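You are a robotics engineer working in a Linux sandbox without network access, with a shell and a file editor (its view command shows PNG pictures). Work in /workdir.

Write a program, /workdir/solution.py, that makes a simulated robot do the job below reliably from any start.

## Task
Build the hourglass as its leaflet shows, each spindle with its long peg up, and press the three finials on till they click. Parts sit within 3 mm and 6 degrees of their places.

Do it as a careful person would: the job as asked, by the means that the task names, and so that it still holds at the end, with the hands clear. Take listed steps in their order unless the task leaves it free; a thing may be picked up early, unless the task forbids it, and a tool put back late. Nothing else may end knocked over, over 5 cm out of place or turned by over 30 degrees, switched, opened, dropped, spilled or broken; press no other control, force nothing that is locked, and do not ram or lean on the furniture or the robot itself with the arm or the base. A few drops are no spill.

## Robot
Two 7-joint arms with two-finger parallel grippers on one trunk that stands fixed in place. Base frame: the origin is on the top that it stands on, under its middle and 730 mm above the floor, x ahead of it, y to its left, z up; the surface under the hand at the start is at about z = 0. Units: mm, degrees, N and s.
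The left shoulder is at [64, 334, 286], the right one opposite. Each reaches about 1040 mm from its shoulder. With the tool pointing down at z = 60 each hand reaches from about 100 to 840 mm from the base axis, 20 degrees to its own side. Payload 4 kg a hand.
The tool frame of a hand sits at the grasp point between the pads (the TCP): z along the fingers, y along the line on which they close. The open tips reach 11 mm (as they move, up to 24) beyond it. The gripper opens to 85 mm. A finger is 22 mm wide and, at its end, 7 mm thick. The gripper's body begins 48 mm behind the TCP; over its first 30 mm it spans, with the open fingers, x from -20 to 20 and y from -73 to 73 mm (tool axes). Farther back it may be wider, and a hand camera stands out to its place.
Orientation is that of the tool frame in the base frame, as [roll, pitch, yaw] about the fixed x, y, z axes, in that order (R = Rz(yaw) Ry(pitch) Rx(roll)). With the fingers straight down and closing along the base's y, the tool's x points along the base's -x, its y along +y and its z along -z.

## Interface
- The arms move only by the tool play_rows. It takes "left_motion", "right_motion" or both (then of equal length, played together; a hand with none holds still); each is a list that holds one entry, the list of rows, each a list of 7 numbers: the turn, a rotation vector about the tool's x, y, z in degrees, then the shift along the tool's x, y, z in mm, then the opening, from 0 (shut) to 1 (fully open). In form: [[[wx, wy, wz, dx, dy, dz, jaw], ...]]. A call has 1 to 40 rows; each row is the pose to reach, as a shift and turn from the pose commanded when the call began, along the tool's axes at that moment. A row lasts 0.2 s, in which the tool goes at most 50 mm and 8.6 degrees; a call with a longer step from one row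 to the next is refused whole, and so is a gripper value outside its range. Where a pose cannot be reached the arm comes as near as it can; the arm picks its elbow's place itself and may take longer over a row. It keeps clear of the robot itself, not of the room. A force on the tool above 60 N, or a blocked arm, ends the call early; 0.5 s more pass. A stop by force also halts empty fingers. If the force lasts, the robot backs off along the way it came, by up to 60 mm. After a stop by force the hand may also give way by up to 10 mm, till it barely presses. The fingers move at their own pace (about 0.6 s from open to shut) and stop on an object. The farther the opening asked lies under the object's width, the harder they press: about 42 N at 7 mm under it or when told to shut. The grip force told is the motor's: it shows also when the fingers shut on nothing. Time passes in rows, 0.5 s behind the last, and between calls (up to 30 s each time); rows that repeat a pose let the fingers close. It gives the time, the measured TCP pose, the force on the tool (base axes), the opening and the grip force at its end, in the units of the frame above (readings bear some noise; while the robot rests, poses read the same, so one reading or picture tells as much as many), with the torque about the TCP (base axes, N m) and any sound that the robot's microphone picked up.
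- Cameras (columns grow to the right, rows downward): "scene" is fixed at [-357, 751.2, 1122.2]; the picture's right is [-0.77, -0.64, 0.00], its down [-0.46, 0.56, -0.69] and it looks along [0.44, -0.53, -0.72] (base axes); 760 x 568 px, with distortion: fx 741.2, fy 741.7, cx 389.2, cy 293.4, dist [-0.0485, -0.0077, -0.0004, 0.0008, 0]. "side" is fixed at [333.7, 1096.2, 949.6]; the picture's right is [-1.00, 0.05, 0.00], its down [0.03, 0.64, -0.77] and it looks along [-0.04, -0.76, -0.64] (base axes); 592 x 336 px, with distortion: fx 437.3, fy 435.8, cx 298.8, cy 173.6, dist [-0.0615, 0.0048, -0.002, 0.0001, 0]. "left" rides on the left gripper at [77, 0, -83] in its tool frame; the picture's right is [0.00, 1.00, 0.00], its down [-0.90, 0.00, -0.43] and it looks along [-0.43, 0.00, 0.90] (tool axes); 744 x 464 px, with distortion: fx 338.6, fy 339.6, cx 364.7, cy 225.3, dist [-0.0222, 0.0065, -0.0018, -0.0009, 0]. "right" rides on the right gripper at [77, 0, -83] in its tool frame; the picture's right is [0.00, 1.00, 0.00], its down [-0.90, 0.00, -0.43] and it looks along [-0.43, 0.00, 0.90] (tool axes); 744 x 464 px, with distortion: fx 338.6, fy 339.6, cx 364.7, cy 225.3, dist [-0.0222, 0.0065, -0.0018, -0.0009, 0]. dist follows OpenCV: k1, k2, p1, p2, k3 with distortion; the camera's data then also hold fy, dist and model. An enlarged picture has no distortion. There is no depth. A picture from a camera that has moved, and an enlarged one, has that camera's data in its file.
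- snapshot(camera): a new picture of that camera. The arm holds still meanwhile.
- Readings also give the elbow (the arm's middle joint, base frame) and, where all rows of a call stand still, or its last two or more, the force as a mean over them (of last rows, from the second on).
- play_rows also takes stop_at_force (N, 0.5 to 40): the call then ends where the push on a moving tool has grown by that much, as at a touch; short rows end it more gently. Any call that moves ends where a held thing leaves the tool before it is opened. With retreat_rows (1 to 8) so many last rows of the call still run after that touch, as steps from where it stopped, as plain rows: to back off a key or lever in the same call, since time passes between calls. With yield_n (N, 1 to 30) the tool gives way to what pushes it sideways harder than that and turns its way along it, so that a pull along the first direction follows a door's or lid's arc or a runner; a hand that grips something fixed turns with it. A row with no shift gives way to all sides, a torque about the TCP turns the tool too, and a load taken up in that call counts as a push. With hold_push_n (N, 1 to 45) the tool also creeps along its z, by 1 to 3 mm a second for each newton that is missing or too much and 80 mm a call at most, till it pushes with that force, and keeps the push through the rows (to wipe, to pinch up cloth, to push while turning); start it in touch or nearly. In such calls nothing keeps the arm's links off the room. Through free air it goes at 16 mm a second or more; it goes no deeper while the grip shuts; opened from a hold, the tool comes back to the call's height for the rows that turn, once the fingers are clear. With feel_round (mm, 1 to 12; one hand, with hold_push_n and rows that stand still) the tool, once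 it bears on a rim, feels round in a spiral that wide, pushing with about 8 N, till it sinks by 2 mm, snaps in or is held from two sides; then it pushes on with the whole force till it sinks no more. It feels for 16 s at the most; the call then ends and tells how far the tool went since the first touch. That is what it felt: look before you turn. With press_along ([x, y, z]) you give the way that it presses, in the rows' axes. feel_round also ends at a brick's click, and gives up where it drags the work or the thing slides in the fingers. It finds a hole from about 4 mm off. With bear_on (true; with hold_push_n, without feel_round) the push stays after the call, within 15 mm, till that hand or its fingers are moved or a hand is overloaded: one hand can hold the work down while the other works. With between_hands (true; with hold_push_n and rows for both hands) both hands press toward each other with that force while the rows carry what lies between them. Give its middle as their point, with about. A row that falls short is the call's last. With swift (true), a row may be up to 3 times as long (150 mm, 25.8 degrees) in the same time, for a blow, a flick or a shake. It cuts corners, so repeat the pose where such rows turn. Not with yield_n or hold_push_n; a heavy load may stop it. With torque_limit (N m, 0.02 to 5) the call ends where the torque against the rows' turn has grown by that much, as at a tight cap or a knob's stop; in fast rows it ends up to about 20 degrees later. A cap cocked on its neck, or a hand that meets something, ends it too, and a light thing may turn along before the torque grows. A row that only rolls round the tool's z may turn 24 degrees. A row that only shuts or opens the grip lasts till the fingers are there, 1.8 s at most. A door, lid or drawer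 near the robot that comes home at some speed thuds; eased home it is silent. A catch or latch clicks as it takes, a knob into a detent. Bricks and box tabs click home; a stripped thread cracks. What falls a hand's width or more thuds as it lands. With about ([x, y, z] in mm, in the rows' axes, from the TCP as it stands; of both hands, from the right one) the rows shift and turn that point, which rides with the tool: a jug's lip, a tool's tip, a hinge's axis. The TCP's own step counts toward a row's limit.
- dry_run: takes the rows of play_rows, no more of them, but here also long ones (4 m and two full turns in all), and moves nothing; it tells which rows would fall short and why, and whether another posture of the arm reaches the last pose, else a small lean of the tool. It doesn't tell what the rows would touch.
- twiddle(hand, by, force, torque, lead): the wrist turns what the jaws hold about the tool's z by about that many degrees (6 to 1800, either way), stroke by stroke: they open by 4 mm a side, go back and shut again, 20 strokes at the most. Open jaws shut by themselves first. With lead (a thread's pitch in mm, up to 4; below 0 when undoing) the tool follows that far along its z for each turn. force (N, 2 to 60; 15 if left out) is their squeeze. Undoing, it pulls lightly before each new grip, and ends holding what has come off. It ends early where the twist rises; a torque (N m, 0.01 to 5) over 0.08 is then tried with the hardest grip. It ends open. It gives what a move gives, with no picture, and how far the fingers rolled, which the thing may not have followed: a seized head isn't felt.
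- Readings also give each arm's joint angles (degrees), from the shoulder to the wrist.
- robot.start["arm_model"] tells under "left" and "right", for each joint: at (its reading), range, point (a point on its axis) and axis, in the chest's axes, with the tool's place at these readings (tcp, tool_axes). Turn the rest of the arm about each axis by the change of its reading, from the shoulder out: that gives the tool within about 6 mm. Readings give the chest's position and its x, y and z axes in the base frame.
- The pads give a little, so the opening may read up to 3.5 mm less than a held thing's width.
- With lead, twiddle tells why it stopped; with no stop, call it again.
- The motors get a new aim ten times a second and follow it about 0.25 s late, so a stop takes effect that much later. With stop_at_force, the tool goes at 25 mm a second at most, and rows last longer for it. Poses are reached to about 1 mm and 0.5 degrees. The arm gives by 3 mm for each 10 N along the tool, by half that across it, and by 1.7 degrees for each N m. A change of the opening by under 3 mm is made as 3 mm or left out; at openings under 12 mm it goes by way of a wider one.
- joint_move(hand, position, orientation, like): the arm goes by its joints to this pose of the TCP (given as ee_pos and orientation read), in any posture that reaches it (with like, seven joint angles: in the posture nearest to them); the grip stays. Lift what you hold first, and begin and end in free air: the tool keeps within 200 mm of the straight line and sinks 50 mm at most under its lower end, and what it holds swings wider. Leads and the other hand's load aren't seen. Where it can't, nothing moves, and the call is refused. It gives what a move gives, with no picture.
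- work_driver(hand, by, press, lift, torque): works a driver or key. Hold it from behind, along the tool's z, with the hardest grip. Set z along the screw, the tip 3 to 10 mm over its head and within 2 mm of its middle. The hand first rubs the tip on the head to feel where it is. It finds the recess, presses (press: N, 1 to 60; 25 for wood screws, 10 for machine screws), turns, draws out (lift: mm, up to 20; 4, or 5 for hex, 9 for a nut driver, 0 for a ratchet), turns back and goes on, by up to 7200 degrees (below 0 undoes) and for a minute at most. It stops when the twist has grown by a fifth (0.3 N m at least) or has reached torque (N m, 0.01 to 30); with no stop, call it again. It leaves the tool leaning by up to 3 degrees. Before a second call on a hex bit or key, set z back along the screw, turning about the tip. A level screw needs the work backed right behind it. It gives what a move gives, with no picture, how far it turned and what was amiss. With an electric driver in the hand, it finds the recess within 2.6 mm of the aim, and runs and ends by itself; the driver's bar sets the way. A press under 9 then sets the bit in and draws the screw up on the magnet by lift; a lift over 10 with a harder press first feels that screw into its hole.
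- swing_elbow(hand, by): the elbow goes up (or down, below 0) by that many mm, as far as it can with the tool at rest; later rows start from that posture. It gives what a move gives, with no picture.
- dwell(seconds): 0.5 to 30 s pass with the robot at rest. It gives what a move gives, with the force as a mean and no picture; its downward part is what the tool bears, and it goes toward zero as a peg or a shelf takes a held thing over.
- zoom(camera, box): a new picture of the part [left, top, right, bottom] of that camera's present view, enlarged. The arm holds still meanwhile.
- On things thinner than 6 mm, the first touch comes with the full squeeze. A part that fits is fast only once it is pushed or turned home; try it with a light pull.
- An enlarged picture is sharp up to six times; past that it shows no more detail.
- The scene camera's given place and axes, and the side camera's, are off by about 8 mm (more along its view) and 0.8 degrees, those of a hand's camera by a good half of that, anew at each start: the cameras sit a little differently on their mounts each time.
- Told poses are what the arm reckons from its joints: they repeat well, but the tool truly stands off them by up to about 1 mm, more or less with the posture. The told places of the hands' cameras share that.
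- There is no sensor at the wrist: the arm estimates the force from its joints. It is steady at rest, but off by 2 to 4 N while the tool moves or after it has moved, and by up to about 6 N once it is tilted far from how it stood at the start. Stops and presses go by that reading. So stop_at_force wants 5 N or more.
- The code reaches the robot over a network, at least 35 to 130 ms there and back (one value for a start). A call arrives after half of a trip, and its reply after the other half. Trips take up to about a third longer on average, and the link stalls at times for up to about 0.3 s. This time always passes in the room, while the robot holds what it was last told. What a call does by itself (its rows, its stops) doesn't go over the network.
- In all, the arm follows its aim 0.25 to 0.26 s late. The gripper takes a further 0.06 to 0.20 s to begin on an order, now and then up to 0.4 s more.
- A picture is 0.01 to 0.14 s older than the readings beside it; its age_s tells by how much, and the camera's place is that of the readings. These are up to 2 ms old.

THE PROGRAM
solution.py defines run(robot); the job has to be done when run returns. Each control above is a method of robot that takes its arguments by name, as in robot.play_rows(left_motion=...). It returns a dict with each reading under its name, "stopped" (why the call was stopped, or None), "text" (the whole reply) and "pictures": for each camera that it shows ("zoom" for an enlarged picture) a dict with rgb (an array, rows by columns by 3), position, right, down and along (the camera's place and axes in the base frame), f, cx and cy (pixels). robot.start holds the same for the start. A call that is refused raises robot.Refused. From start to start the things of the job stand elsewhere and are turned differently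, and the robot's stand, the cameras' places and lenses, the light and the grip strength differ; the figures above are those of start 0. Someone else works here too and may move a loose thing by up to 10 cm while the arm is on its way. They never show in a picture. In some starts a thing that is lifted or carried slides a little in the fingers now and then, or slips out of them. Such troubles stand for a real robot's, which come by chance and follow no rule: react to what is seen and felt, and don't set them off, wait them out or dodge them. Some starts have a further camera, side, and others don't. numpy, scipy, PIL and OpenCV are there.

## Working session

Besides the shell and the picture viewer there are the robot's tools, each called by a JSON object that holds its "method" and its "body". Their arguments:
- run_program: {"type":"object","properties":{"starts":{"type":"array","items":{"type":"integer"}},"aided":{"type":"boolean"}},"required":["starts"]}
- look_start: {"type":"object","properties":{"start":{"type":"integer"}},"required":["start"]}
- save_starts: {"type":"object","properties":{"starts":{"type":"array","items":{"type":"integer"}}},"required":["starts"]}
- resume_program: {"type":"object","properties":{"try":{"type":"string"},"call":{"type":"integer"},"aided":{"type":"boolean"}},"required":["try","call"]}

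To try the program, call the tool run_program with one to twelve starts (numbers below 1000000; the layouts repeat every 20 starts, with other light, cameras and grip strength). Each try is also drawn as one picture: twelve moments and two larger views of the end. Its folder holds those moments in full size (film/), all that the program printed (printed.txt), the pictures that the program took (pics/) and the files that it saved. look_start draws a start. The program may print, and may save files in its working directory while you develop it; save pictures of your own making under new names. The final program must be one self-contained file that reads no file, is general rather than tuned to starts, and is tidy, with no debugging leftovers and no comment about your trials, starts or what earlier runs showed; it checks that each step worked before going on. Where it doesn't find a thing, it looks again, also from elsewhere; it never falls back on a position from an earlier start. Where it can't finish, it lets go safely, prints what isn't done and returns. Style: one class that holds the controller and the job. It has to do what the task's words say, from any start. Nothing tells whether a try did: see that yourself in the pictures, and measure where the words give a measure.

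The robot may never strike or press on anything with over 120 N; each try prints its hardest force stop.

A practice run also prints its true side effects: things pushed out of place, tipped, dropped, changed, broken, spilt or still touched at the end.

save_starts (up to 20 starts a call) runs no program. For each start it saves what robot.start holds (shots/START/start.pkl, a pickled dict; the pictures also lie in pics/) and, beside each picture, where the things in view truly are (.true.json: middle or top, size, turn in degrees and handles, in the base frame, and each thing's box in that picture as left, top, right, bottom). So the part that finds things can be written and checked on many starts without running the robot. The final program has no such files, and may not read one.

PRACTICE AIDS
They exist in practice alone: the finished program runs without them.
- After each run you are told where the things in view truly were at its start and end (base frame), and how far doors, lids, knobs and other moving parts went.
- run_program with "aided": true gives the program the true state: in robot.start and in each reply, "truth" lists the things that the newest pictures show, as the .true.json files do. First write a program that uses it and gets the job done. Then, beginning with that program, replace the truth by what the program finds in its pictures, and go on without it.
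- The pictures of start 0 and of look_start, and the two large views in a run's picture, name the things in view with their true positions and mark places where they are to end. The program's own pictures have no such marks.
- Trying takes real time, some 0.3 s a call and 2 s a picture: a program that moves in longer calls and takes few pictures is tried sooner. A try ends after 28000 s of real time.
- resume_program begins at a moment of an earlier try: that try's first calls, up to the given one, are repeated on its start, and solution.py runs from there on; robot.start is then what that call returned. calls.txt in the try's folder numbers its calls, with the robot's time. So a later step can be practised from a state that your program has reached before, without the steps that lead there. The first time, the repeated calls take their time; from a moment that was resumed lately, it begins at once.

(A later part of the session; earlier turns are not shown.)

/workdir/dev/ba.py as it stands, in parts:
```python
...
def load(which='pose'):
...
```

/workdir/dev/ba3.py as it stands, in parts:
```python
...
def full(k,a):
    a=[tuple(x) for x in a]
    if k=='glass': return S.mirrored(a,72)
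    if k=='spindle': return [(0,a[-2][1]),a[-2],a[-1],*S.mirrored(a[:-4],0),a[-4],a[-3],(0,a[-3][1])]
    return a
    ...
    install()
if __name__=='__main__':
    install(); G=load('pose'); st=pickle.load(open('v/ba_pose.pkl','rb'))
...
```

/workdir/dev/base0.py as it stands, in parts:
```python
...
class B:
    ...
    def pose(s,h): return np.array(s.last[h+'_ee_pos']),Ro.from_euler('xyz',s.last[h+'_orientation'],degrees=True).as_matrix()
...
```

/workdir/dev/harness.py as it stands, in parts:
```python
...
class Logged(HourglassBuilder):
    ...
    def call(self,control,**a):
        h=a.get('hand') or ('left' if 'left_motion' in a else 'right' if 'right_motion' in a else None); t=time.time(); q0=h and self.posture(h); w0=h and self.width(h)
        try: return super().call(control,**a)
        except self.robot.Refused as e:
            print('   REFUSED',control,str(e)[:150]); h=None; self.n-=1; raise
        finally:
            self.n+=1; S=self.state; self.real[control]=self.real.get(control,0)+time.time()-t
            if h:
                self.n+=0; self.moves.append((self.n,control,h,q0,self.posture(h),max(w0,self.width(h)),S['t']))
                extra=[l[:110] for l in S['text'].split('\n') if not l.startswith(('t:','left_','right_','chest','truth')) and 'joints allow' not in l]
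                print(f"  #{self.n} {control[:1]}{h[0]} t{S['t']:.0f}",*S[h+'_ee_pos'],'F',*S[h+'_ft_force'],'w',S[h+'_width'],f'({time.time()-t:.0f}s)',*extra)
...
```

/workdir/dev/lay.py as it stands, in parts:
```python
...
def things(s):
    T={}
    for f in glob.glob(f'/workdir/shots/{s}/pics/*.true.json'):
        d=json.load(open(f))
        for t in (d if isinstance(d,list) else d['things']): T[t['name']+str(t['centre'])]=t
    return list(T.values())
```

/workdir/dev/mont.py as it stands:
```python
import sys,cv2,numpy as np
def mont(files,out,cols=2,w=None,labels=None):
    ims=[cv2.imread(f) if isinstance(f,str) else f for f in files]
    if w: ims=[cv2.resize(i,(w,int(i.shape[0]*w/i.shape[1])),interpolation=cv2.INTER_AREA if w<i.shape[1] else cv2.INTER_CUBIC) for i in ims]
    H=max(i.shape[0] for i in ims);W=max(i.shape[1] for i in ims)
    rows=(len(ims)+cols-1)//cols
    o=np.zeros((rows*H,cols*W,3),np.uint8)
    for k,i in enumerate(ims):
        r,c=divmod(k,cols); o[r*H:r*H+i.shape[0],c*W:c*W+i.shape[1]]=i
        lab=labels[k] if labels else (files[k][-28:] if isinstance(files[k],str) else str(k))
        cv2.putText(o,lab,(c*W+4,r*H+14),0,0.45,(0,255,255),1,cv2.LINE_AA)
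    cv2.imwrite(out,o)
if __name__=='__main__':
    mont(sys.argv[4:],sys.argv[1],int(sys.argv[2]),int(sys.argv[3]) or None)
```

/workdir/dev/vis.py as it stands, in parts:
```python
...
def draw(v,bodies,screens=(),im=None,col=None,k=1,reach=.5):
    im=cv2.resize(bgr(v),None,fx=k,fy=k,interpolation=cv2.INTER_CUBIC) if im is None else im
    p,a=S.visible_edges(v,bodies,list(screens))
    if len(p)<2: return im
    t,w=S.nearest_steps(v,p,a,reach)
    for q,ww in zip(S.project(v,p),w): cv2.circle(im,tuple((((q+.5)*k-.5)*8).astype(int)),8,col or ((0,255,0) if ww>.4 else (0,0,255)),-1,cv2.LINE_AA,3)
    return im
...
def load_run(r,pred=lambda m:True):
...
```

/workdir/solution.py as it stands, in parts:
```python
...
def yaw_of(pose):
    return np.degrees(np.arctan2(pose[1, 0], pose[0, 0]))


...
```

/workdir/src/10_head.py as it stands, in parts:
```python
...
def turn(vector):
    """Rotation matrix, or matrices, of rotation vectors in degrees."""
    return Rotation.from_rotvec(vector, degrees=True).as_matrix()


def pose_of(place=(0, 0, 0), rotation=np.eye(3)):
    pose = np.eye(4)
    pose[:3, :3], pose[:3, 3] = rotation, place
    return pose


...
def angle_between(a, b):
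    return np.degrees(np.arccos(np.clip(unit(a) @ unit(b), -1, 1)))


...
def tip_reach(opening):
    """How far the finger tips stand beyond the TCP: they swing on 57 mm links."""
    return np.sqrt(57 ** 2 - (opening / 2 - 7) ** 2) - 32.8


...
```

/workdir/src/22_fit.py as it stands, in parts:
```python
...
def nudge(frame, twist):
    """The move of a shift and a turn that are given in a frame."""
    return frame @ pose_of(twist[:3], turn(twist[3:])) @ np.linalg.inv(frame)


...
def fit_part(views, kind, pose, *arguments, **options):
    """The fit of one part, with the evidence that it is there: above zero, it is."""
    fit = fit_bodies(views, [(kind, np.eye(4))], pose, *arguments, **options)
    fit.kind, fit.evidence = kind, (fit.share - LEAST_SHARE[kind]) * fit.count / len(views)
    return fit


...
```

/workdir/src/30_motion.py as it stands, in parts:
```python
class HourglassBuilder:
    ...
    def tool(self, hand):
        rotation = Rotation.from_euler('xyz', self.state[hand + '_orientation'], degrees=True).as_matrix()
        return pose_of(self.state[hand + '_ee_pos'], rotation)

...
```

```bash
cd /workdir; for s in 1 4 8 11 13 14; do echo "== $s"; tail -1 runs/012_start$s/log.txt; grep 'Setback\|camera' runs/012_start$s/log.txt | uniq -c | cut -c1-150; done; grep -n -B12 -A12 'stopped' runs/012_start8/log.txt | cut -c1-220 | head -90
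```

```text
== 1
{'play_rows': 648, 'joint_move': 525, 'snapshot': 57, 'zoom': 63}
      1    camera foot 0.79 [ 4.1   1.3  -2.6   0.17 -0.01  0.06]
      1    camera top 0.68 [ 3.03 -0.7   3.09  0.17  0.45 -0.92]
      1    camera foot 0.79 [ 4.42 -2.67  8.7   0.52 -0.48 -0.  ]
      1    camera top 0.63 [ 3.96 -3.42 14.91  0.71 -0.45  1.07]
      1 Setback at the spindle: the spindle does not go in.
== 4
{'play_rows': 482, 'joint_move': 535, 'snapshot': 56, 'zoom': 46}
      1    camera foot 0.77 [-1.32  4.27  3.11 -0.41  0.2  -0.13]
      1    camera top 0.66 [-1.08  2.24  8.86 -0.4   0.04  0.35]
      1    camera foot 0.63 [-0.58 -0.16  0.34 -0.21  0.47 -0.51]
      1    camera top 0.79 [ 0.73 -0.77  6.13  0.07  0.14  0.26]
== 8
{'play_rows': 99, 'joint_move': 488, 'snapshot': 47, 'zoom': 115}
      1    camera spindle 0.84 [-1.89  2.46 -4.24  0.46  0.24  0.02]
      1    camera spindle 0.29 [ -0.46   6.4  -14.42   0.85   0.12  -0.12]
      1    camera foot 0.74 [-1.22 -0.78 -9.06  0.13  0.1   1.33]
      1    camera top 0.64 [-0.71 -3.48 -3.31 -0.12  0.55 -2.15]
      3 Setback at the seat: things have shifted since the move was planned.
      6 Setback at the seat: there is no clear way for the left arm.
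      1 Setback at the seat: the left arm was stopped (left hand): the force on the tool passed its limit at 86 N (the readings are from after the sto
      9 Setback at the seat: things have shifted since the move was planned.
== 11
{'play_rows': 336, 'joint_move': 904, 'snapshot': 78, 'zoom': 222}
      1    camera foot 0.54 [  3.12   6.06 -10.15   0.12  -0.34   1.01]
      1    camera top 0.75 [ 2.13  4.48 -4.6   0.21 -0.12  0.72]
      1    camera foot 0.56 [ 0.73  2.09 -3.26  0.13  0.08  1.45]
      1    camera top 0.74 [1.   0.22 2.22 0.11 0.32 0.24]
      7 Setback at the spindle: there is no clear way for the right arm.
      1 Setback at the spindle: the foot was not where it had been.
      2 Setback at the spindle: there is no clear way for the right arm.
      1 Setback at the spindle: the spindle has slipped out of the right hand.
      1 Setback at the spindle: the foot was not where it had been.
      3 Setback at the spindle: there is no clear way for the right arm.
      1 Setback at the spindle: the foot was not where it had been.
== 13
{'play_rows': 1306, 'joint_move': 632, 'snapshot': 61, 'zoom': 49}
      1    camera foot 0.79 [ 2.65  3.64  2.57  0.21 -0.26 -0.34]
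      1    camera top 0.69 [ 2.73  1.43  8.36  0.15 -0.4   0.34]
      1    camera foot 0.80 [-1.75  1.44 -0.28  0.05  0.56 -0.63]
      1    camera top 0.66 [-2.84 -0.29  5.54 -0.09  1.08 -1.51]
      1 Setback at the spindle: the spindle has slipped out of the left hand.
     18 Setback at the finial: the finial does not click.
== 14
{'play_rows': 490, 'joint_move': 504, 'snapshot': 65, 'zoom': 44}
      1    camera spindle 0.85 [-4.52  0.47  6.95  0.03  0.39 -0.85]
      1    camera spindle 0.31 [-3.31  6.99  4.72  1.5   0.35 -0.13]
      1    camera spindle 0.86 [-0.23 -5.71 -3.01  0.13  0.3   0.97]
      1    camera spindle 0.27 [ 9.4  -8.45 -6.83 -1.04 -1.97  0.92]
      1 Setback at the seat: things have shifted since the move was planned.
      2 Setback at the finial: things have shifted since the move was planned.
135-> set_down right
136-> park left
137-Setback at the seat: there is no clear way for the left arm.
138-> set_down right
139-> park left
140-Setback at the seat: there is no clear way for the left arm.
141-> set_down right
142-> park left
143-Setback at the seat: there is no clear way for the left arm.
144-> set_down right
145-> park left
146-  #129 jl t338 409.2 284.1 691.5 F -0.1 -1.3 -2.1 w 85.2 (58s)
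147:  #130 jl t341 356.3 419.4 460.3 F 0.1 1.4 6.2 w 86.0 (6s) stops so far: 1, the hardest at 86 N stopped (left hand): the force on the tool passed its limit at 86 N (the readings are from after the stop); th
148:Setback at the seat: the left arm was stopped (left hand): the force on the tool passed its limit at 86 N (the readings are from after the stop); the commanded pose is now the measured one.
149-> set_down right
150-  #131 jr t345 326.2 -52.8 214.8 F -2.1 0.0 1.7 w 38.0 (6s) stops so far: 1, the hardest at 86 N
151-  #132 jr t347 326.3 -53.6 64.2 F -1.7 0.7 3.4 w 38.0 (3s) stops so far: 1, the hardest at 86 N
152-   LOAD seat share 0.63 best 0.79 n 322 moved [-0.57  0.08  2.33] 33.6 off [ 1.8 -0.1 -0.2] tilt 33.7/34
153-Setback at the seat: things have shifted since the move was planned.
154-> insert right
155-  #134 jr t354 326.2 -54.7 213.8 F -1.9 0.6 3.2 w 38.0 (13s) stops so far: 1, the hardest at 86 N
156-  #135 jr t358 262.1 -235.9 78.9 F -0.1 1.1 2.2 w 38.0 (5s) stops so far: 1, the hardest at 86 N
157-  #136 pr t359 262.1 -235.7 78.9 F 0.0 1.0 2.1 w 38.0 (1s) stops so far: 1, the hardest at 86 N
158-   LOAD seat share 0.55 best 0.80 n 321 moved [ 0.77 -0.05  0.42] 12.3 off [-1.3 -1.5 -1.5] tilt 12.2/1
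159-   HOSTS seat share 0.81 n 450 moved [-0.82  0.39 -0.51] 0.8 off [-0.2 -1.5 -0.5] yaw -1.2 tilt 0.0/0
160-Setback at the seat: things have shifted since the move was planned.
--
195-  #162 pr t434 262.5 -235.0 78.8 F -0.3 1.7 1.1 w 37.2 (2s) stops so far: 1, the hardest at 86 N
196-   LOAD seat share 0.56 best 0.70 n 320 moved [ 0.67 -0.1   0.44] 10.9 off [-0.2 -2.2 -1.5] tilt 10.8/1
197-   HOSTS seat share 0.82 n 460 moved [ 0.02  0.02 -0.48] 0.1 off [-0.  -1.7 -0.6] yaw -1.1 tilt 0.0/0
198-Setback at the seat: things have shifted since the move was planned.
199-> insert right
200-  #165 jr t442 262.7 -232.1 107.9 F -0.8 1.1 0.2 w 37.2 (4s) stops so far: 1, the hardest at 86 N
201-  #166 jr t443 264.6 -230.5 77.7 F -0.8 -0.6 1.2 w 37.2 (2s) stops so far: 1, the hardest at 86 N
202-  #167 pr t444 264.7 -230.4 77.6 F -0.8 -0.5 1.3 w 37.2 (1s) stops so far: 1, the hardest at 86 N
203-   LOAD seat share 0.56 best 0.66 n 319 moved [ 0.09  0.09 -2.85] 20.4 off [ 0.7 -0.8  2.1] tilt 20.6/11
204-   HOSTS seat share 0.84 n 429 moved [ 0.19 -0.27  0.51] -0.0 off [ 0.2 -1.9 -0. ] yaw -1.2 tilt 0.0/0
205-Setback at the seat: things have shifted since the move was planned.
206-> park left
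207:  #170 jl t451 353.0 422.9 459.9 F 0.3 1.8 5.7 w 86.0 (4s) stops so far: 2, the hardest at 86 N stopped (left hand): the force on the tool passed its limit at 65 N (the readings are from after the stop); th
208-> set_down right
209-  #171 jr t456 326.4 -52.8 214.8 F -0.5 -1.3 0.6 w 37.2 (11s) stops so far: 2, the hardest at 86 N
210-  #172 jr t458 327.1 -53.4 64.3 F -0.3 2.2 4.5 w 37.2 (5s) stops so far: 2, the hardest at 86 N
211-   LOAD seat share 0.63 best 0.79 n 318 moved [-0.75  0.01  2.39] 31.2 off [ 1.3 -0.4 -0.3] tilt 31.5/32
212-> park right
213-  #174 jr t465 394.0 -89.0 265.5 F 1.2 0.4 1.9 w 37.2 (16s) stops so far: 2, the hardest at 86 N
214-  #175 jr t468 330.2 -430.4 400.4 F -0.5 1.0 0.6 w 37.2 (7s) stops so far: 2, the hardest at 86 N
215-Not done: seat, glass, spindle, spindle, spindle, top, finial, finial, finial.
216-{'play_rows': 99, 'joint_move': 488, 'snapshot': 47, 'zoom': 115}
```

```bash
cd /workdir && sed -n 88,134p runs/012_start8/log.txt | cut -c1-150; python - <<'EOF'
import pickle,numpy as np,sys
sys.path[:0]=['.']
import solution as S
for s in (1,4,8,11,13,14):
    d=pickle.load(open(f'runs/012_start{s}/moves.pkl','rb'))
    print(s,[(round(S.yaw_of(p)),round(p[:3,3]@p[:3,0]-z[0])) for n,p,z in d['room'][::2]])
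EOF
```

```text
   noted foot 15 [ 259.33 -233.66   15.04] off [-0.7  2.3  4. ] yaw -0.1 tilt 1.0/0
   noted glass 16 [ 403.91 -134.86   72.  ] off [4.9 1.1 0. ] tilt 0.0/0
   noted seat 17 [ 483.99 -448.16    7.  ] off [-3.   9.8  0. ] tilt 0.0/0
   noted finial 18 [283.56 -12.33  12.5 ] off [-0.4  0.7 -0.5] tilt 0.0/0
   noted finial 19 [61.35 87.51 12.5 ] off [ 1.3 -1.5 -0.5] tilt 0.0/0
   noted finial 20 [ 116.34 -116.33   12.5 ] off [ 0.3  0.7 -0.5] tilt 0.0/0
> fetch seat
> take right seat 17
  #107 jr t262 483.5 -445.8 106.2 F -1.6 2.2 0.9 w 85.2 (34s)
  #108 pr t263 483.5 -445.7 106.2 F -1.6 2.3 0.9 w 56.0 (2s)
   PART seat shares 0.67 0.29 moved [  3.08 -10.93   0.  ] off [ 0.1 -1.1  0. ] tilt 0.0/0
Setback at the seat: things have shifted since the move was planned.
> fetch seat
> take right seat 17
  #110 jr t266 487.0 -456.7 106.1 F -0.5 0.2 1.5 w 56.0 (4s)
  #111 pr t267 486.7 -456.5 106.0 F -0.5 0.2 1.6 w 56.0 (1s)
   PART seat shares 0.64 0.64 moved [ 0.05 -0.11  0.  ] off [ 0.1 -1.2  0. ] tilt 0.0/0
  #113 pr t268 486.6 -457.1 105.6 F -1.3 -1.3 1.6 w 56.0 (2s)
  #114 pr t271 486.4 -455.6 56.9 F -0.1 0.3 -0.1 w 56.0 (3s)
  #115 pr t272 487.3 -456.8 56.4 F 0.0 0.5 1.3 w 56.0 (1s)
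  #116 pr t274 486.9 -456.6 31.3 F -1.2 0.3 1.3 w 56.0 (3s)
   lowered, left [ 0.12 -0.07  0.09]
  #117 pr t276 486.8 -456.5 31.5 F -1.1 0.2 1.6 w 38.0 (2s)
  #118 pr t277 487.3 -456.4 86.8 F 0.1 -1.4 0.4 w 38.0 (3s)
> insert right
  #119 jr t280 446.7 -378.3 112.6 F -0.2 0.2 2.4 w 38.0 (4s)
  #120 jr t283 261.8 -231.6 82.2 F -1.3 0.3 1.8 w 38.0 (7s)
  #121 pr t284 262.0 -231.7 82.3 F -1.4 0.2 1.9 w 38.0 (2s)
   LOAD seat share 0.54 best 0.79 n 323 moved [ 0.4  -0.73  1.1 ] 13.1 off [-0.4 -1.4 -1.2] tilt 12.6/1
   HOSTS seat share 0.80 n 449 moved [ 0.25 -3.75 -3.98] -1.0 off [-0.4 -1.4  0.1] yaw -1.1 tilt 0.9/0
Setback at the seat: things have shifted since the move was planned.
> insert right
  #124 jr t293 259.7 -230.6 109.4 F -0.2 0.3 1.8 w 38.0 (4s)
  #125 jr t295 263.1 -229.2 78.5 F -1.6 -1.0 1.5 w 38.0 (2s)
  #126 pr t295 263.3 -229.1 78.1 F -1.2 -1.5 2.1 w 38.0 (1s)
   LOAD seat share 0.55 best 0.66 n 320 moved [-0.2   0.02 -2.74] 21.1 off [ 0.7 -1.3  1.4] tilt 21.1/13
   HOSTS seat share 0.82 n 400 moved [ 1.17 -0.49 -0.09] -0.8 off [ 0.6 -1.9 -0. ] yaw -1.9 tilt 0.0/0
Setback at the seat: things have shifted since the move was planned.
> set_down right
> park left
Setback at the seat: there is no clear way for the left arm.
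> set_down right
> park left
Setback at the seat: there is no clear way for the left arm.
> set_down right
> park left
Setback at the seat: there is no clear way for the left arm.
1 [(-90, 850), (0, 740), (90, 1475)]
4 [(-90, 890), (0, 750), (90, 1255)]
8 [(-45, 1155), (45, 831)]
11 [(-91, 835), (-1, 755), (89, 1184)]
13 [(-90, 945), (0, 1945), (90, 1585)]
14 [(-90, 1205), (0, 750), (90, 1265)]
```

View /workdir/runs/012_start8/film.png

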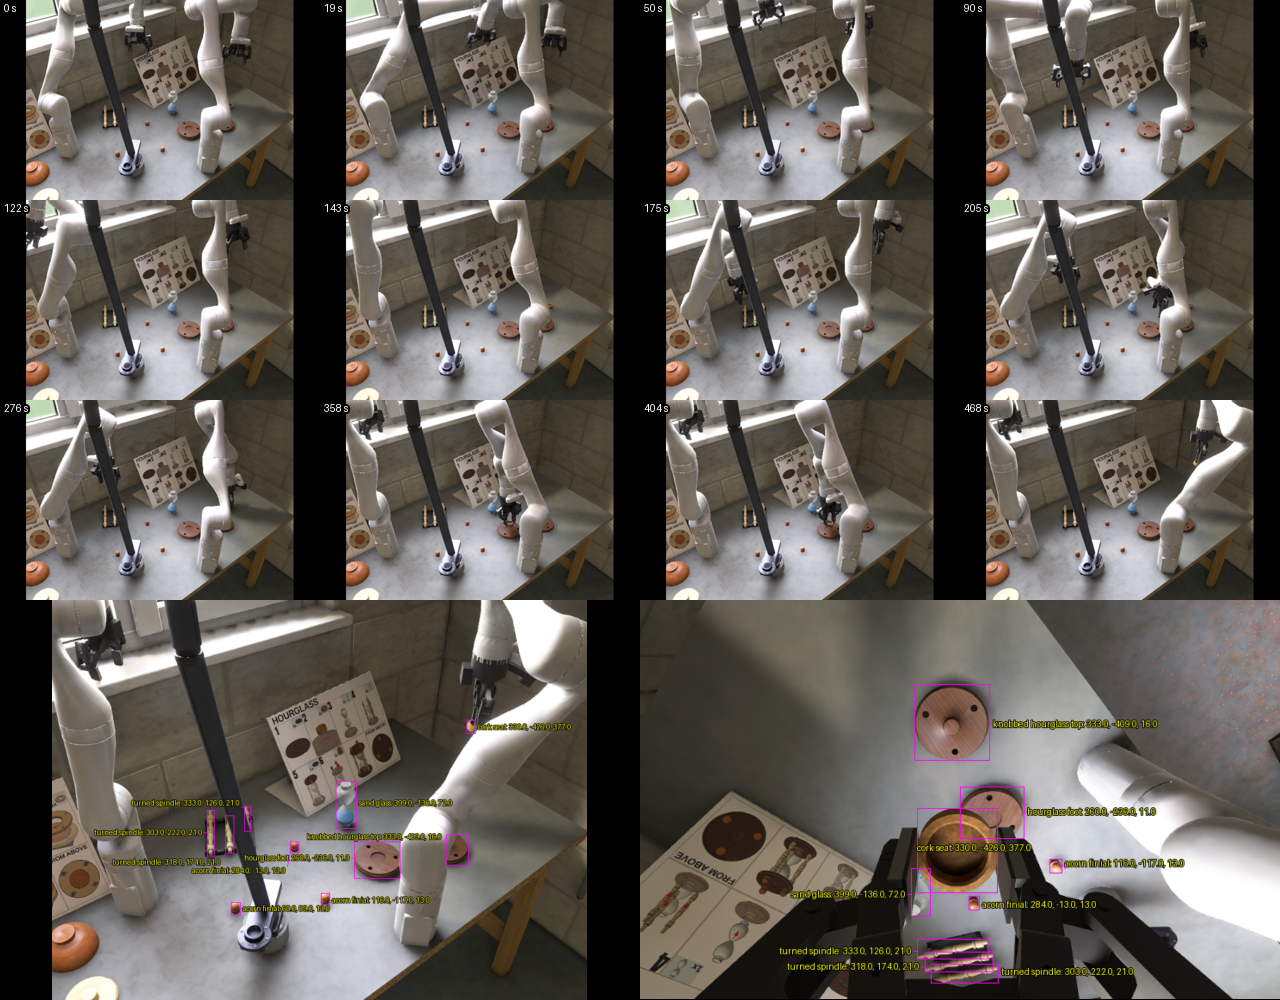

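```bash
cd /workdir && cat > dev/cl.py <<'EOF'
from vis import *
def plot(r,walls=None):
    d=pickle.load(open(r+'/moves.pkl','rb')); P=d['cloud']; s=int(r.split('start')[1])%20
    im=np.full((400,640,3),255,np.uint8); px=lambda p:(int(320-p[1]*.22),int(350-p[0]*.22))
    for p in P[np.argsort(P[:,2])]:
        c=tuple(int(x) for x in cv2.applyColorMap(np.uint8([[np.clip(p[2]/2,0,255)]]),cv2.COLORMAP_JET)[0,0]) if p[2]>25 else (215,215,215); cv2.circle(im,px(p),1,c,-1)
    for h,dist,*_ in walls or [(S.yaw_of(p),p[:3,3]@p[:3,0]-z[0]) for n,p,z in d['room'][::2]]:
        R=S.turn([0,0,h]); cv2.line(im,px(R@[dist,-2000,0]),px(R@[dist,2000,0]),(255,0,255))
    for t in things(s):
        if 'leaflet' in t['name']: cv2.polylines(im,[np.array([px(t['centre']+S.turn([0,0,t['yaw']])@[x,y,0]) for x,y in((-210,-96),(210,-96),(210,96),(-210,96))])],True,(0,0,0))
    cv2.circle(im,px([0,0]),5,(0,0,0),-1); cv2.putText(im,r[5:],(5,390),0,.5,(0,0,0)); cv2.rectangle(im,(0,0),(639,399),(0,0,0))
    return im
if __name__=='__main__':
    ims=[plot(r) for r in sys.argv[1:]]; ims+=[ims[0]*0]*(len(ims)%2)
    cv2.imwrite('v/a.png',np.vstack([np.hstack(ims[i:i+2]) for i in range(0,len(ims),2)]))
EOF
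python dev/cl.py runs/012_start{1,4,8,11,13,14}
```

```text
(no output)
```

View /workdir/v/a.png

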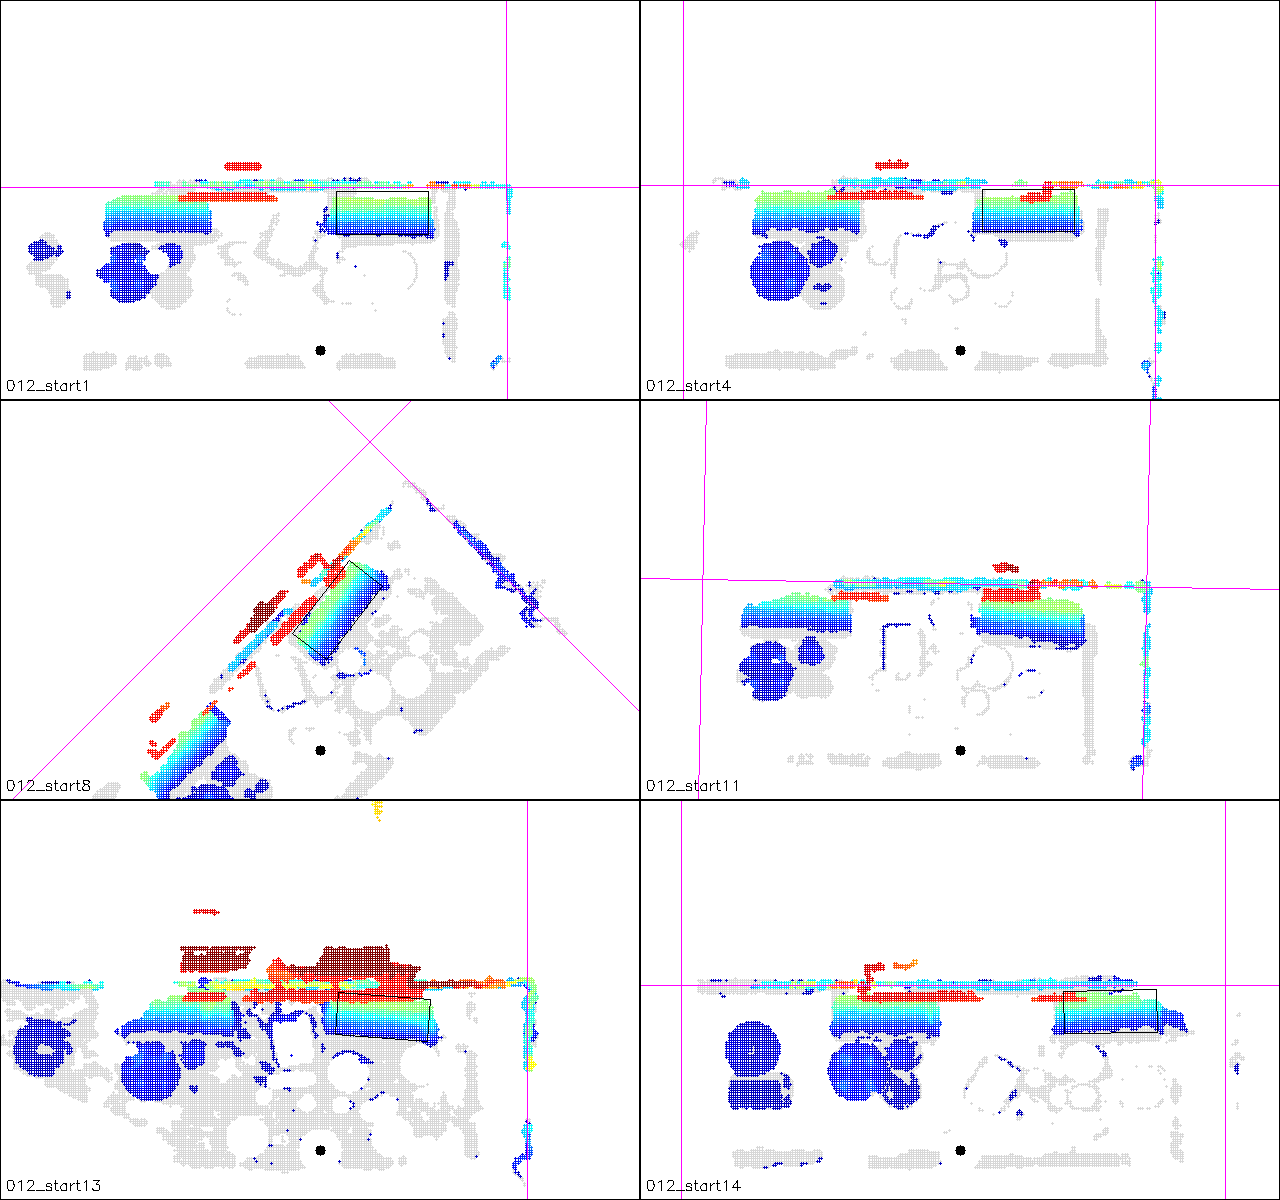

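```bash
cd /workdir && export OMP_NUM_THREADS=1 && cat > dev/t4.py <<'EOF'
from vis import *
V=load_run('runs/012_start8',lambda m:m['tag']=='insert')
v=V[0]; kind,lp=v.m['load']; tool=v.m['tool']; print(v.m['n'],[t for t in v.m['truth'] if 'seat' in t['name']])
pads=tool@S.pose_of([0,0,S.tip_reach(38)-10]); slack=(1.5,.3,2.5,.5,3,1e-3)
ims=[]
for sw in (0,8,-8,18,-18):
    f=S.fit_part([v],kind,S.nudge(pads,[0,0,0,0,sw,0])@tool@lp,slack,frame=pads); print(sw,f.share,S.angle_between(f.pose[:3,2],S.UP),f.pose[:3,3])
    ims.append((f.share,draw(v,[(kind,f.pose)])))
cv2.imwrite('v/a.png',np.hstack([ims[0][1][:,60:-60],max(ims,key=lambda x:x[0])[1][:,60:-60]]))
EOF
python dev/t4.py | cut -c1-260
```

```text
122 [{'name': 'cork seat', 'centre': [260.0, -233.0, 58.0], 'size': [37.0, 37.0, 14.0], 'yaw': 75.0, 'tilt': 1, 'foot_top_z': [51.0, 65.0]}]
0 0.5395807624828752 12.635028275767535 [ 260.68 -233.29   49.87]
8 0.7187984771675469 0.3051945500598014 [ 260.2  -233.72   49.98]
-8 0.5816002368600868 14.034801498049195 [ 260.34 -233.35   52.01]
18 0.48414366827819494 11.177830494229369 [ 257.32 -235.24   47.91]
-18 0.528127423783939 25.339834784740486 [ 264.29 -230.29   48.7 ]
```

View /workdir/v/a.png

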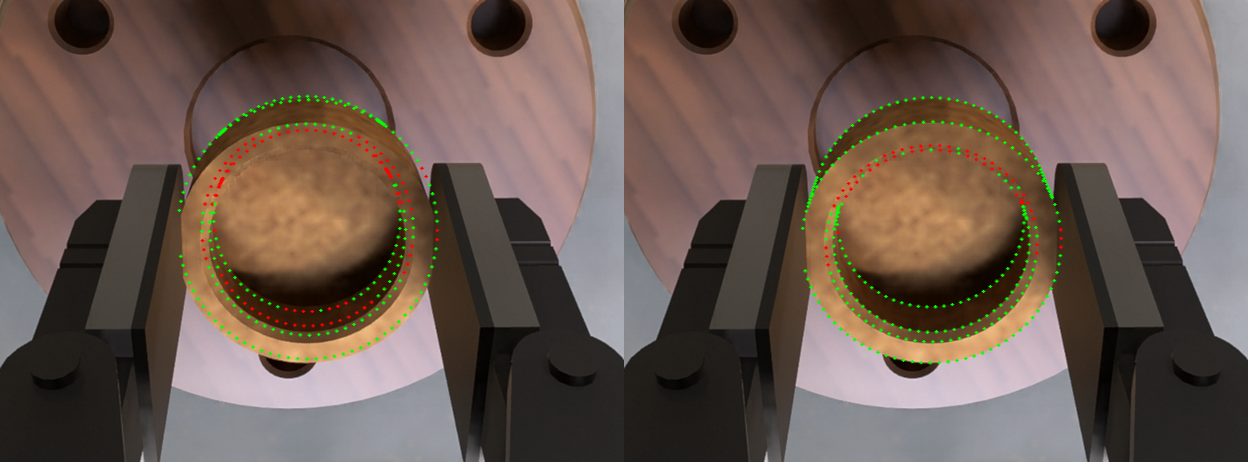

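```bash
cd /workdir && awk '/> fetch spindle/{f=1} f' runs/012_start11/log.txt | grep -v '^  #.* p[lr]' | cut -c1-130 | head -75; echo ======; grep -n -B14 -A6 -m1 'does not click' runs/012_start13/log.txt | cut -c1-170; grep -n 'heard' runs/012_start*/log.txt | cut -c1-150 | sed 's/runs.012_//'
```

```text
> fetch spindle
> take left spindle 11
  #149 jl t341 436.7 208.8 113.4 F -0.9 -2.3 -1.8 w 85.1 (10s) head pan, tilt: [-7.8, 59.4]
   PART spindle shares 0.79 0.78 0.34 0.28 0.22 0.29 0.78 moved [-1.38  0.63  0.  ] off [0.9 0.7 0. ] yaw -1.4 tilt 90.0/90
   lowered, left [0.08 0.   0.13]
> hand_over left
> park right
  #158 jr t359 610.0 46.0 425.5 F 0.4 -2.4 1.1 w 65.4 (6s) head pan, tilt: [-7.8, 59.4]
  #159 jr t362 439.5 -430.2 399.9 F 0.1 -1.0 -2.2 w 65.7 (6s) head pan, tilt: [-7.8, 59.4]
  #160 jl t371 410.0 17.1 136.6 F -1.5 -3.0 -1.8 w 16.3 (15s) head pan, tilt: [-7.8, 59.4]
  #161 jr t375 409.8 -103.3 232.9 F 2.2 -1.2 -3.1 w 65.7 (7s) head pan, tilt: [-7.8, 59.4]
   LOAD spindle share 0.51 best 0.53 n 569 moved [-0.56 -0.09  1.67] 1.0 off [ 0.1 -1.  -1.4] tilt 46.0/45
> insert right
  #169 jr t400 525.9 -20.4 211.1 F 1.0 -2.7 -1.8 w 17.5 (17s) head pan, tilt: [-7.8, 59.4]
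  #170 jr t404 569.5 -9.4 205.2 F 0.5 -0.2 -2.0 w 17.5 (6s) head pan, tilt: [-7.8, 59.4]
   LOAD spindle share 0.64 best 0.65 n 570 moved [-0.72 -0.23  2.7 ] 1.4 off [ 0.3  0.7 -3.5] tilt 1.6/0
   HOSTS spindle share 0.66 n 269 moved [-0.08 -1.09  0.35] -0.0 off [-0.  -0.2  0.4] yaw -0.3 tilt 0.0/0
   lowered, left [ 0.19  0.1  -3.43]
   HOSTS spindle share 0.57 n 459 moved [ 0.38 -0.2  -0.25] -1.0 off [ 0.4 -0.4  0.2] yaw -1.2 tilt 0.0/0
   PLACED spindle True share 0.68 n 553 tilt 0.0 off [ 0.1  0.4 -0.7] tilt 0.0/0
> fetch spindle
> take left spindle 12
  #180 jl t432 430.2 307.6 112.9 F -0.3 -1.6 -1.4 w 39.9 (11s) head pan, tilt: [-7.8, 59.4]
   PART spindle shares 0.76 0.31 0.24 0.66 0.76 moved [2.32 1.85 0.  ] off [0.4 0.6 0. ] yaw -1.4 tilt 90.0/90
   lowered, left [ 0.52 -0.01  0.43]
> hand_over left
  #189 jl t453 410.3 17.4 137.5 F -0.1 -2.2 -1.8 w 16.3 (17s) head pan, tilt: [-7.8, 59.4]
  #190 jr t460 446.3 -95.2 244.6 F 3.2 -1.1 -2.5 w 29.3 (11s) head pan, tilt: [-7.8, 59.4]
  #191 jr t464 416.3 -103.0 232.1 F 4.1 -2.5 -2.3 w 29.3 (4s) head pan, tilt: [-7.8, 59.4]
   LOAD spindle share 0.50 best 0.51 n 570 moved [0. 0. 0.] 0.0 off [ 0.1  0.1 -0.5] tilt 45.0/45
> insert right
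> park left
  #199 jl t488 439.7 430.4 400.2 F -1.4 -2.6 -1.1 w 39.9 (12s) head pan, tilt: [-7.8, 59.4]
  #200 jr t492 422.9 7.3 245.7 F 3.0 -0.7 -1.5 w 17.5 (8s) head pan, tilt: [-7.8, 59.4]
  #201 jr t494 609.8 213.0 265.8 F 2.7 -0.1 -2.0 w 17.5 (5s) head pan, tilt: [-7.8, 59.4]
  #202 jr t497 675.1 35.5 203.7 F 0.8 -0.3 -2.4 w 17.5 (4s) head pan, tilt: [-7.8, 59.4]
   LOAD spindle share 0.44 best 0.64 n 647 moved [-7.28 -0.11  2.66] 5.0 off [ 1.4 -0.5 -1.6] tilt 5.1/6
   HOSTS spindle share 0.16 n 139 moved [ 0.53  0.43 -0.51] -0.8 off [ 0.5  0.2 -0.1] yaw -1.0 tilt 0.0/0
> find_assembly 
> park left
  #206 jl t510 439.6 430.2 400.3 F -0.7 -2.0 -1.3 w 39.9 (3s) head pan, tilt: [-7.8, 59.4]
> park right
Setback at the spindle: there is no clear way for the right arm.
> insert right
  #207 jr t515 673.7 36.5 203.9 F -0.3 -0.6 -2.6 w 17.5 (7s) head pan, tilt: [-7.8, 59.4]
   LOAD spindle share 0.63 best 0.63 n 621 moved [ 0.33 -0.02 -0.06] 0.4 off [ 1.8  0.4 -2.3] tilt 0.6/0
   HOSTS spindle share 0.31 n 180 moved [-0.5   1.58 -0.03] -0.2 off [-0.5  1.4  0.4] yaw -0.4 tilt 0.0/0
> find_assembly 
> park left
  #211 jl t525 439.6 429.9 400.2 F 1.1 -1.8 -1.3 w 39.9 (2s) head pan, tilt: [-7.8, 59.4]
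> park right
Setback at the spindle: there is no clear way for the right arm.
> insert right
  #212 jr t531 673.9 36.8 203.6 F 0.6 -0.9 -3.3 w 17.5 (7s) head pan, tilt: [-7.8, 59.4]
   LOAD spindle share 0.63 best 0.63 n 621 moved [ 0.    0.   -0.03] 0.0 off [ 1.3  0.3 -2.1] tilt 0.1/1
   HOSTS spindle share 0.31 n 177 moved [-0.04  1.58 -0.25] -0.5 off [-0.1  1.4  0.2] yaw -0.8 tilt 0.0/0
> find_assembly 
> park left
  #216 jl t544 439.6 429.9 400.1 F 1.0 -1.9 -1.1 w 39.9 (2s) head pan, tilt: [-7.8, 59.4]
> park right
Setback at the spindle: there is no clear way for the right arm.
> insert right
  #217 jr t550 673.8 36.6 203.4 F 0.3 -0.8 -3.3 w 17.5 (8s) head pan, tilt: [-7.8, 59.4]
   LOAD spindle share 0.63 best 0.63 n 621 moved [-0.03  0.02 -0.12] 0.1 off [ 1.2  0.4 -2.1] tilt 0.0/1
   HOSTS spindle share 0.31 n 178 moved [-0.3   1.62 -0.16] -0.4 off [-0.3  1.4  0.3] yaw -0.6 tilt 0.0/0
> find_assembly 
> park left
  #221 jl t560 439.6 429.9 400.1 F 1.1 -1.9 -1.0 w 39.9 (2s) head pan, tilt: [-7.8, 59.4]
> park right
Setback at the spindle: there is no clear way for the right arm.
> insert right
  #222 jr t565 673.8 36.6 203.4 F 0.6 -0.8 -3.2 w 17.5 (6s) head pan, tilt: [-7.8, 59.4]
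   LOAD spindle share 0.63 best 0.63 n 621 moved [-0.02 -0.03  0.17] 0.1 off [ 1.3  0.3 -2.2] tilt 0.1/1
   HOSTS spindle share 0.29 n 177 moved [-0.39  1.24 -0.24] -0.6 off [-0.4  1.1  0.2] yaw -0.9 tilt 0.0/0
> find_assembly 
======
429-   HOSTS finial share 0.76 n 595 moved [-0.18  0.46  0.43] -0.6 off [ 0.   0.7 -0.1] yaw 1.2 tilt 0.2/0
430-   PLACED finial True share 0.86 n 162 tilt 0.5 off [-0.2  0.5 -0.9] tilt 0.5/0
431-> press_home finial 20
432-  #376 jr t774 319.5 -96.1 271.2 F 0.1 -0.3 1.0 w 33.6 (4s)
433-  #377 pr t776 319.5 -96.1 271.2 F 0.0 -0.4 0.8 w 0.0 (3s)
434-  #378 pr t778 319.9 -95.4 241.0 F -1.4 -0.7 1.7 w 0.0 (3s)
435-  #379 pr t778 319.0 -96.3 241.2 F -0.6 -0.4 1.5 w 0.0 (1s)
436-  #380 pr t780 320.2 -95.7 227.2 F 0.0 -1.5 1.4 w 0.0 (5s) stopped in row 7 (right hand): the force on the tool changed by as much as was asked; the commanded pose no
437-   lowered, left [0.56 0.23 0.99]
438-  #381 pr t782 320.2 -94.2 226.8 F -0.1 -1.7 14.6 w 0.0 (5s)
439-  #382 pr t784 321.2 -93.5 226.6 F -1.0 -1.3 24.6 w 0.0 (9s)
440-  #383 pr t785 322.3 -91.7 226.8 F -0.9 -0.6 34.2 w 0.0 (7s)
441-  #384 pr t787 322.8 -89.9 226.5 F -1.8 -0.6 45.2 w 0.0 (9s)
442-  #385 pr t788 320.6 -95.5 258.0 F 0.2 -1.3 0.3 w 0.0 (4s)
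443:Setback at the finial: the finial does not click.
444-> press_home finial 20
445-  #386 jr t789 319.3 -96.4 271.1 F -0.1 -1.3 0.6 w 0.0 (3s)
446-  #387 pr t791 319.2 -96.2 270.8 F -0.2 -1.4 0.6 w 0.0 (2s)
447-  #388 pr t792 319.9 -96.0 241.1 F -1.1 0.1 0.9 w 0.0 (3s)
448-  #389 pr t793 319.9 -95.8 241.5 F -1.1 0.1 1.0 w 0.0 (1s)
449-  #390 pr t795 319.8 -95.5 227.2 F -0.3 -1.4 1.5 w 0.0 (4s) stopped in row 7 (right hand): the force on the tool changed by as much as was asked; the commanded pose n
start1/log.txt:352:  #315 pr t634 297.1 -146.0 226.6 F 0.9 -1.8 25.1 w 0.0 (7s) heard: snap
start1/log.txt:376:  #334 pl t670 348.2 -90.2 203.0 F -1.2 1.1 -0.4 w 21.6 (8s) heard: snap stopped in row 8 (left hand): the force on the to
start1/log.txt:420:  #369 pl t730 274.1 -77.2 227.3 F -2.4 2.6 24.2 w 0.0 (7s) heard: snap
start13/log.txt:351:  #312 pr t654 344.9 -170.3 204.1 F -0.8 0.2 1.4 w 21.6 (12s) heard: snap stopped in row 7 (right hand): the force on the
start13/log.txt:397:  #348 pr t725 397.8 -109.0 227.0 F -0.8 -0.6 14.5 w 0.0 (9s) heard: snap
start13/log.txt:427:  #373 pr t770 320.2 -95.0 202.1 F -1.5 -0.7 0.2 w 33.6 (5s) heard: snap
start14/log.txt:325:  #293 pr t636 441.1 -542.2 206.6 F 0.3 1.1 -0.5 w 22.0 (8s) heard: snap stopped in row 8 (right hand): the force on the 
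start14/log.txt:353:  #315 pr t673 359.7 -528.4 206.2 F 0.3 2.7 14.1 w 21.2 (7s) heard: snap
start14/log.txt:387:  #341 pr t724 391.0 -603.3 204.7 F -2.1 0.9 25.4 w 21.2 (9s) heard: snap
start4/log.txt:326:  #291 pr t587 488.8 85.5 202.0 F -1.2 -3.5 23.8 w 22.0 (8s) heard: snap
start4/log.txt:355:  #314 pr t628 450.8 14.5 203.8 F -1.5 -4.5 15.0 w 21.6 (9s) heard: snap
start4/log.txt:383:  #336 pl t670 530.8 14.7 203.4 F 0.5 1.1 14.9 w 21.6 (5s) heard: snap
```

```bash
cd /workdir && sed -i "s/'chest','truth'))/'chest','truth','head pan','force stops so','stops so'))/" dev/harness.py; sed -n 410,430p runs/012_start13/log.txt | cut -c1-130; echo; sed -n 330,352p runs/012_start1/log.txt | cut -c1-130; echo; grep -B16 -A2 'does not go in' runs/012_start1/log.txt | cut -c1-200; echo; grep -A14 'slipped' runs/012_start13/log.txt | grep -v '^  #' | cut -c1-130;  grep -B3 'slipped' runs/012_start1[13]/log.txt | cut -c1-200
cat > dev/t5.py <<'EOF'
from vis import *
V=load_run('runs/012_start11',lambda m:m['n'] in (204,205,209,210) or m['tag']=='hand_over')
ims=[]
for v in V[:4]:
    kind,lp=v.m['load']; built=[(k,p) for k,p,b in v.m['parts'] if b]; L=(kind,v.m['tool']@lp)
    im=draw(v,[b for b in built if b[0] in('foot',)],[L]+[b for b in built if b[0]!='foot']) if v.m['tag']=='insert' else None
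    ims.append(draw(v,[L],im=im))
cv2.imwrite('v/a.png',cv2.resize(np.vstack([np.hstack(ims[:2]),np.hstack(ims[2:4])]),None,fx=.85,fy=.85))
EOF
python dev/t5.py
```

```text
  #358 pr t748 201.5 -98.0 25.7 F -0.9 0.2 0.8 w 22.1 (3s)
  #359 pr t749 200.8 -97.7 80.8 F -0.3 -0.3 0.6 w 22.1 (3s)
> insert right
  #360 jr t753 200.4 -97.7 230.9 F 0.2 -0.8 1.7 w 22.1 (7s)
  #361 jr t754 331.9 -107.1 238.2 F 0.2 -0.2 1.0 w 22.1 (4s)
  #362 pr t755 331.5 -107.2 238.4 F 0.1 -0.2 0.1 w 22.1 (2s)
   LOAD finial share 0.84 best 0.84 n 158 moved [-0.15  0.32  1.7 ] 0.3 off [ 0.2  0.5 -1.5] tilt 0.3/0
   HOSTS finial share 0.73 n 619 moved [0.41 0.74 0.1 ] 0.2 off [ 0.2  0.2 -0.5] yaw 0.8 tilt 0.2/0
  #365 pr t758 319.6 -96.4 219.0 F 0.0 -0.5 1.3 w 22.1 (5s)
  #366 pr t759 320.7 -96.8 220.1 F -0.7 -0.6 0.7 w 22.1 (2s)
  #367 pr t761 320.0 -96.1 205.4 F -0.3 -0.6 1.1 w 22.1 (10s) stopped in row 8 (right hand): the force on the tool changed by as m
   lowered, left [0.04 0.35 0.55]
  #368 pr t762 320.3 -95.0 205.2 F -0.7 -1.6 16.8 w 22.1 (7s)
  #369 pr t764 320.7 -94.3 201.9 F -2.3 -0.6 24.9 w 21.6 (6s)
  #370 pr t766 320.8 -93.8 201.8 F -3.7 -1.1 35.3 w 21.6 (7s)
  #371 pr t767 321.3 -92.6 202.0 F -2.8 -2.2 46.4 w 21.6 (8s)
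  #372 pr t768 320.4 -95.0 202.0 F -1.8 -0.3 12.1 w 21.6 (5s)
  #373 pr t770 320.2 -95.0 202.1 F -1.5 -0.7 0.2 w 33.6 (5s) heard: snap
  #374 pr t771 319.4 -96.4 272.0 F -0.3 -1.3 1.1 w 33.6 (2s)
   HOSTS finial share 0.76 n 595 moved [-0.18  0.46  0.43] -0.6 off [ 0.   0.7 -0.1] yaw 1.2 tilt 0.2/0
   PLACED finial True share 0.86 n 162 tilt 0.5 off [-0.2  0.5 -0.9] tilt 0.5/0

   HOSTS finial share 0.74 n 703 moved [ 0.41  0.23 -1.76] 0.2 off [-0.4 -0.8 -0.8] yaw 0.4 tilt 0.1/0
  #298 pr t608 296.4 -149.8 219.6 F 0.0 -0.4 -0.1 w 21.6 (6s)
  #299 pr t609 296.5 -150.1 220.7 F -0.1 -0.1 0.4 w 21.6 (2s)
  #300 pr t611 296.0 -149.5 205.8 F 0.1 -0.2 2.3 w 21.6 (10s) stopped in row 8 (right hand): the force on the tool changed by as m
   lowered, left [-0.14  0.5   0.73]
  #301 pr t613 296.0 -148.7 205.3 F 0.3 -1.1 13.4 w 21.6 (9s)
  #302 pr t614 296.3 -148.4 202.0 F 0.2 -1.3 24.1 w 21.2 (9s)
  #303 pr t616 296.5 -148.2 202.0 F 0.3 -2.5 34.2 w 21.2 (9s)
  #304 pr t617 296.8 -147.7 201.8 F -0.3 -3.8 44.5 w 21.2 (11s)
  #305 pr t618 296.2 -149.3 202.1 F 0.9 -0.5 13.3 w 21.2 (5s)
  #306 pr t620 296.1 -149.3 202.3 F 1.2 -0.5 0.1 w 33.7 (7s)
  #307 pr t622 296.1 -150.7 272.1 F -0.3 -0.5 0.2 w 33.7 (2s)
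   HOSTS finial share 0.76 n 735 moved [ 0.3   0.44 -0.26] 0.1 off [-0.1 -0.4 -1. ] yaw 0.6 tilt 0.0/0
   PLACED finial True share 0.87 n 159 tilt 0.5 off [-0.4 -0.2 -1. ] tilt 0.5/0
> press_home finial 19
  #309 jr t624 296.9 -148.6 270.8 F -0.4 -0.7 1.2 w 33.7 (2s)
  #310 pr t626 296.9 -148.6 270.7 F -0.6 -0.7 1.3 w 0.0 (1s)
  #311 pr t628 296.2 -149.3 241.6 F 1.0 -0.3 1.6 w 0.0 (1s)
  #312 pr t629 297.0 -148.1 241.0 F 0.3 0.4 0.9 w 0.0 (1s)
  #313 pr t631 296.9 -147.8 228.4 F 1.0 -0.1 1.9 w 0.0 (6s) stopped in row 7 (right hand): the force on the tool changed by as muc
   lowered, left [0.19 0.72 2.3 ]
  #314 pr t632 297.0 -146.5 228.0 F 1.2 -0.5 14.8 w 0.0 (8s)
  #315 pr t634 297.1 -146.0 226.6 F 0.9 -1.8 25.1 w 0.0 (7s) heard: snap

  #235 pr t476 410.7 -40.4 194.6 F 0.4 -1.1 2.1 w 40.3 (3s)
  #236 pr t478 410.8 -40.2 194.9 F 0.1 -1.1 3.3 w 17.6 (2s)
  #237 pl t479 409.9 18.8 131.8 F 1.9 2.4 2.5 w 40.3 (2s)
  #238 pl t480 410.5 79.9 168.3 F -0.2 -1.2 0.2 w 40.3 (3s)
> insert right
  #239 jr t484 307.7 -33.3 222.2 F 0.7 -0.1 -0.7 w 17.6 (8s)
  #240 jr t487 253.8 -57.2 204.7 F 0.4 -0.7 0.1 w 17.6 (6s)
  #241 pr t488 253.8 -57.1 204.7 F 0.4 -0.8 0.1 w 17.6 (2s)
   LOAD spindle share 0.58 best 0.79 n 568 moved [-3.37 -0.41  2.21] 1.3 off [ 1.1 -1.2 -2.6] tilt 1.2/1
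   HOSTS spindle share 0.76 n 272 moved [-0.53  0.4  -0.2 ] -0.0 off [-0.3  0.8  0.2] yaw 0.3 tilt 0.0/0
  #244 pr t499 268.3 -72.6 187.1 F 0.9 -0.6 -0.3 w 17.6 (4s)
  #245 pr t500 268.3 -71.3 186.8 F 1.2 -1.2 -1.3 w 17.6 (2s)
  #246 pr t502 268.5 -71.4 179.6 F 0.4 -0.5 0.9 w 17.6 (4s) stopped in row 6 (right hand): the force on the tool changed by as much as was asked; the commanded pose now l
   lowered, left [0.05 0.56 8.57]
  #247 pr t519 266.0 -70.6 177.6 F 0.6 -1.0 9.1 w 17.6 (47s) the right tool went since the first touch: [-2.5, 0.2, -2.0]
  #248 pr t520 268.2 -72.8 203.7 F 0.6 -1.2 -0.4 w 17.6 (2s)
Setback at the spindle: the spindle does not go in.
> insert right
  #249 jr t522 249.8 -55.5 207.0 F 0.7 -0.6 0.3 w 17.6 (2s)

Setback at the spindle: the spindle has slipped out of the left hand.
> fetch spindle
> search spindle
> park left
> park right
   noted spindle 21 [317.77 139.82   9.  ] off [ 0.4 -0.7  0. ] yaw 1.0 tilt 90.0/90
> fetch spindle
> take left spindle 21
runs/012_start11/log.txt-  #270 jr t718 554.0 -189.4 436.1 F 1.3 -1.2 -2.3 w 17.5 (14s) head pan, tilt: [-7.8, 59.4]
runs/012_start11/log.txt-  #271 jr t721 519.2 353.2 206.8 F 0.4 0.1 -1.9 w 17.5 (7s) head pan, tilt: [-7.8, 59.4]
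runs/012_start11/log.txt-  #272 jr t722 597.1 244.8 199.2 F 5.1 -2.6 -1.4 w 0.0 (4s) head pan, tilt: [-7.8, 59.4] stopped (right hand): the held thing left the tool; the commanded pose is now the meas
runs/012_start11/log.txt:Setback at the spindle: the spindle has slipped out of the right hand.
--
runs/012_start13/log.txt-> hand_over left
runs/012_start13/log.txt-  #231 jl t483 379.4 157.2 113.8 F 1.1 2.0 -1.6 w 16.3 (15s)
runs/012_start13/log.txt-  #232 jl t487 342.3 143.3 123.9 F 0.6 -0.2 -0.5 w 0.0 (8s) stopped (left hand): the held thing left the tool; the commanded pose is now the measured one
runs/012_start13/log.txt:Setback at the spindle: the spindle has slipped out of the left hand.
```

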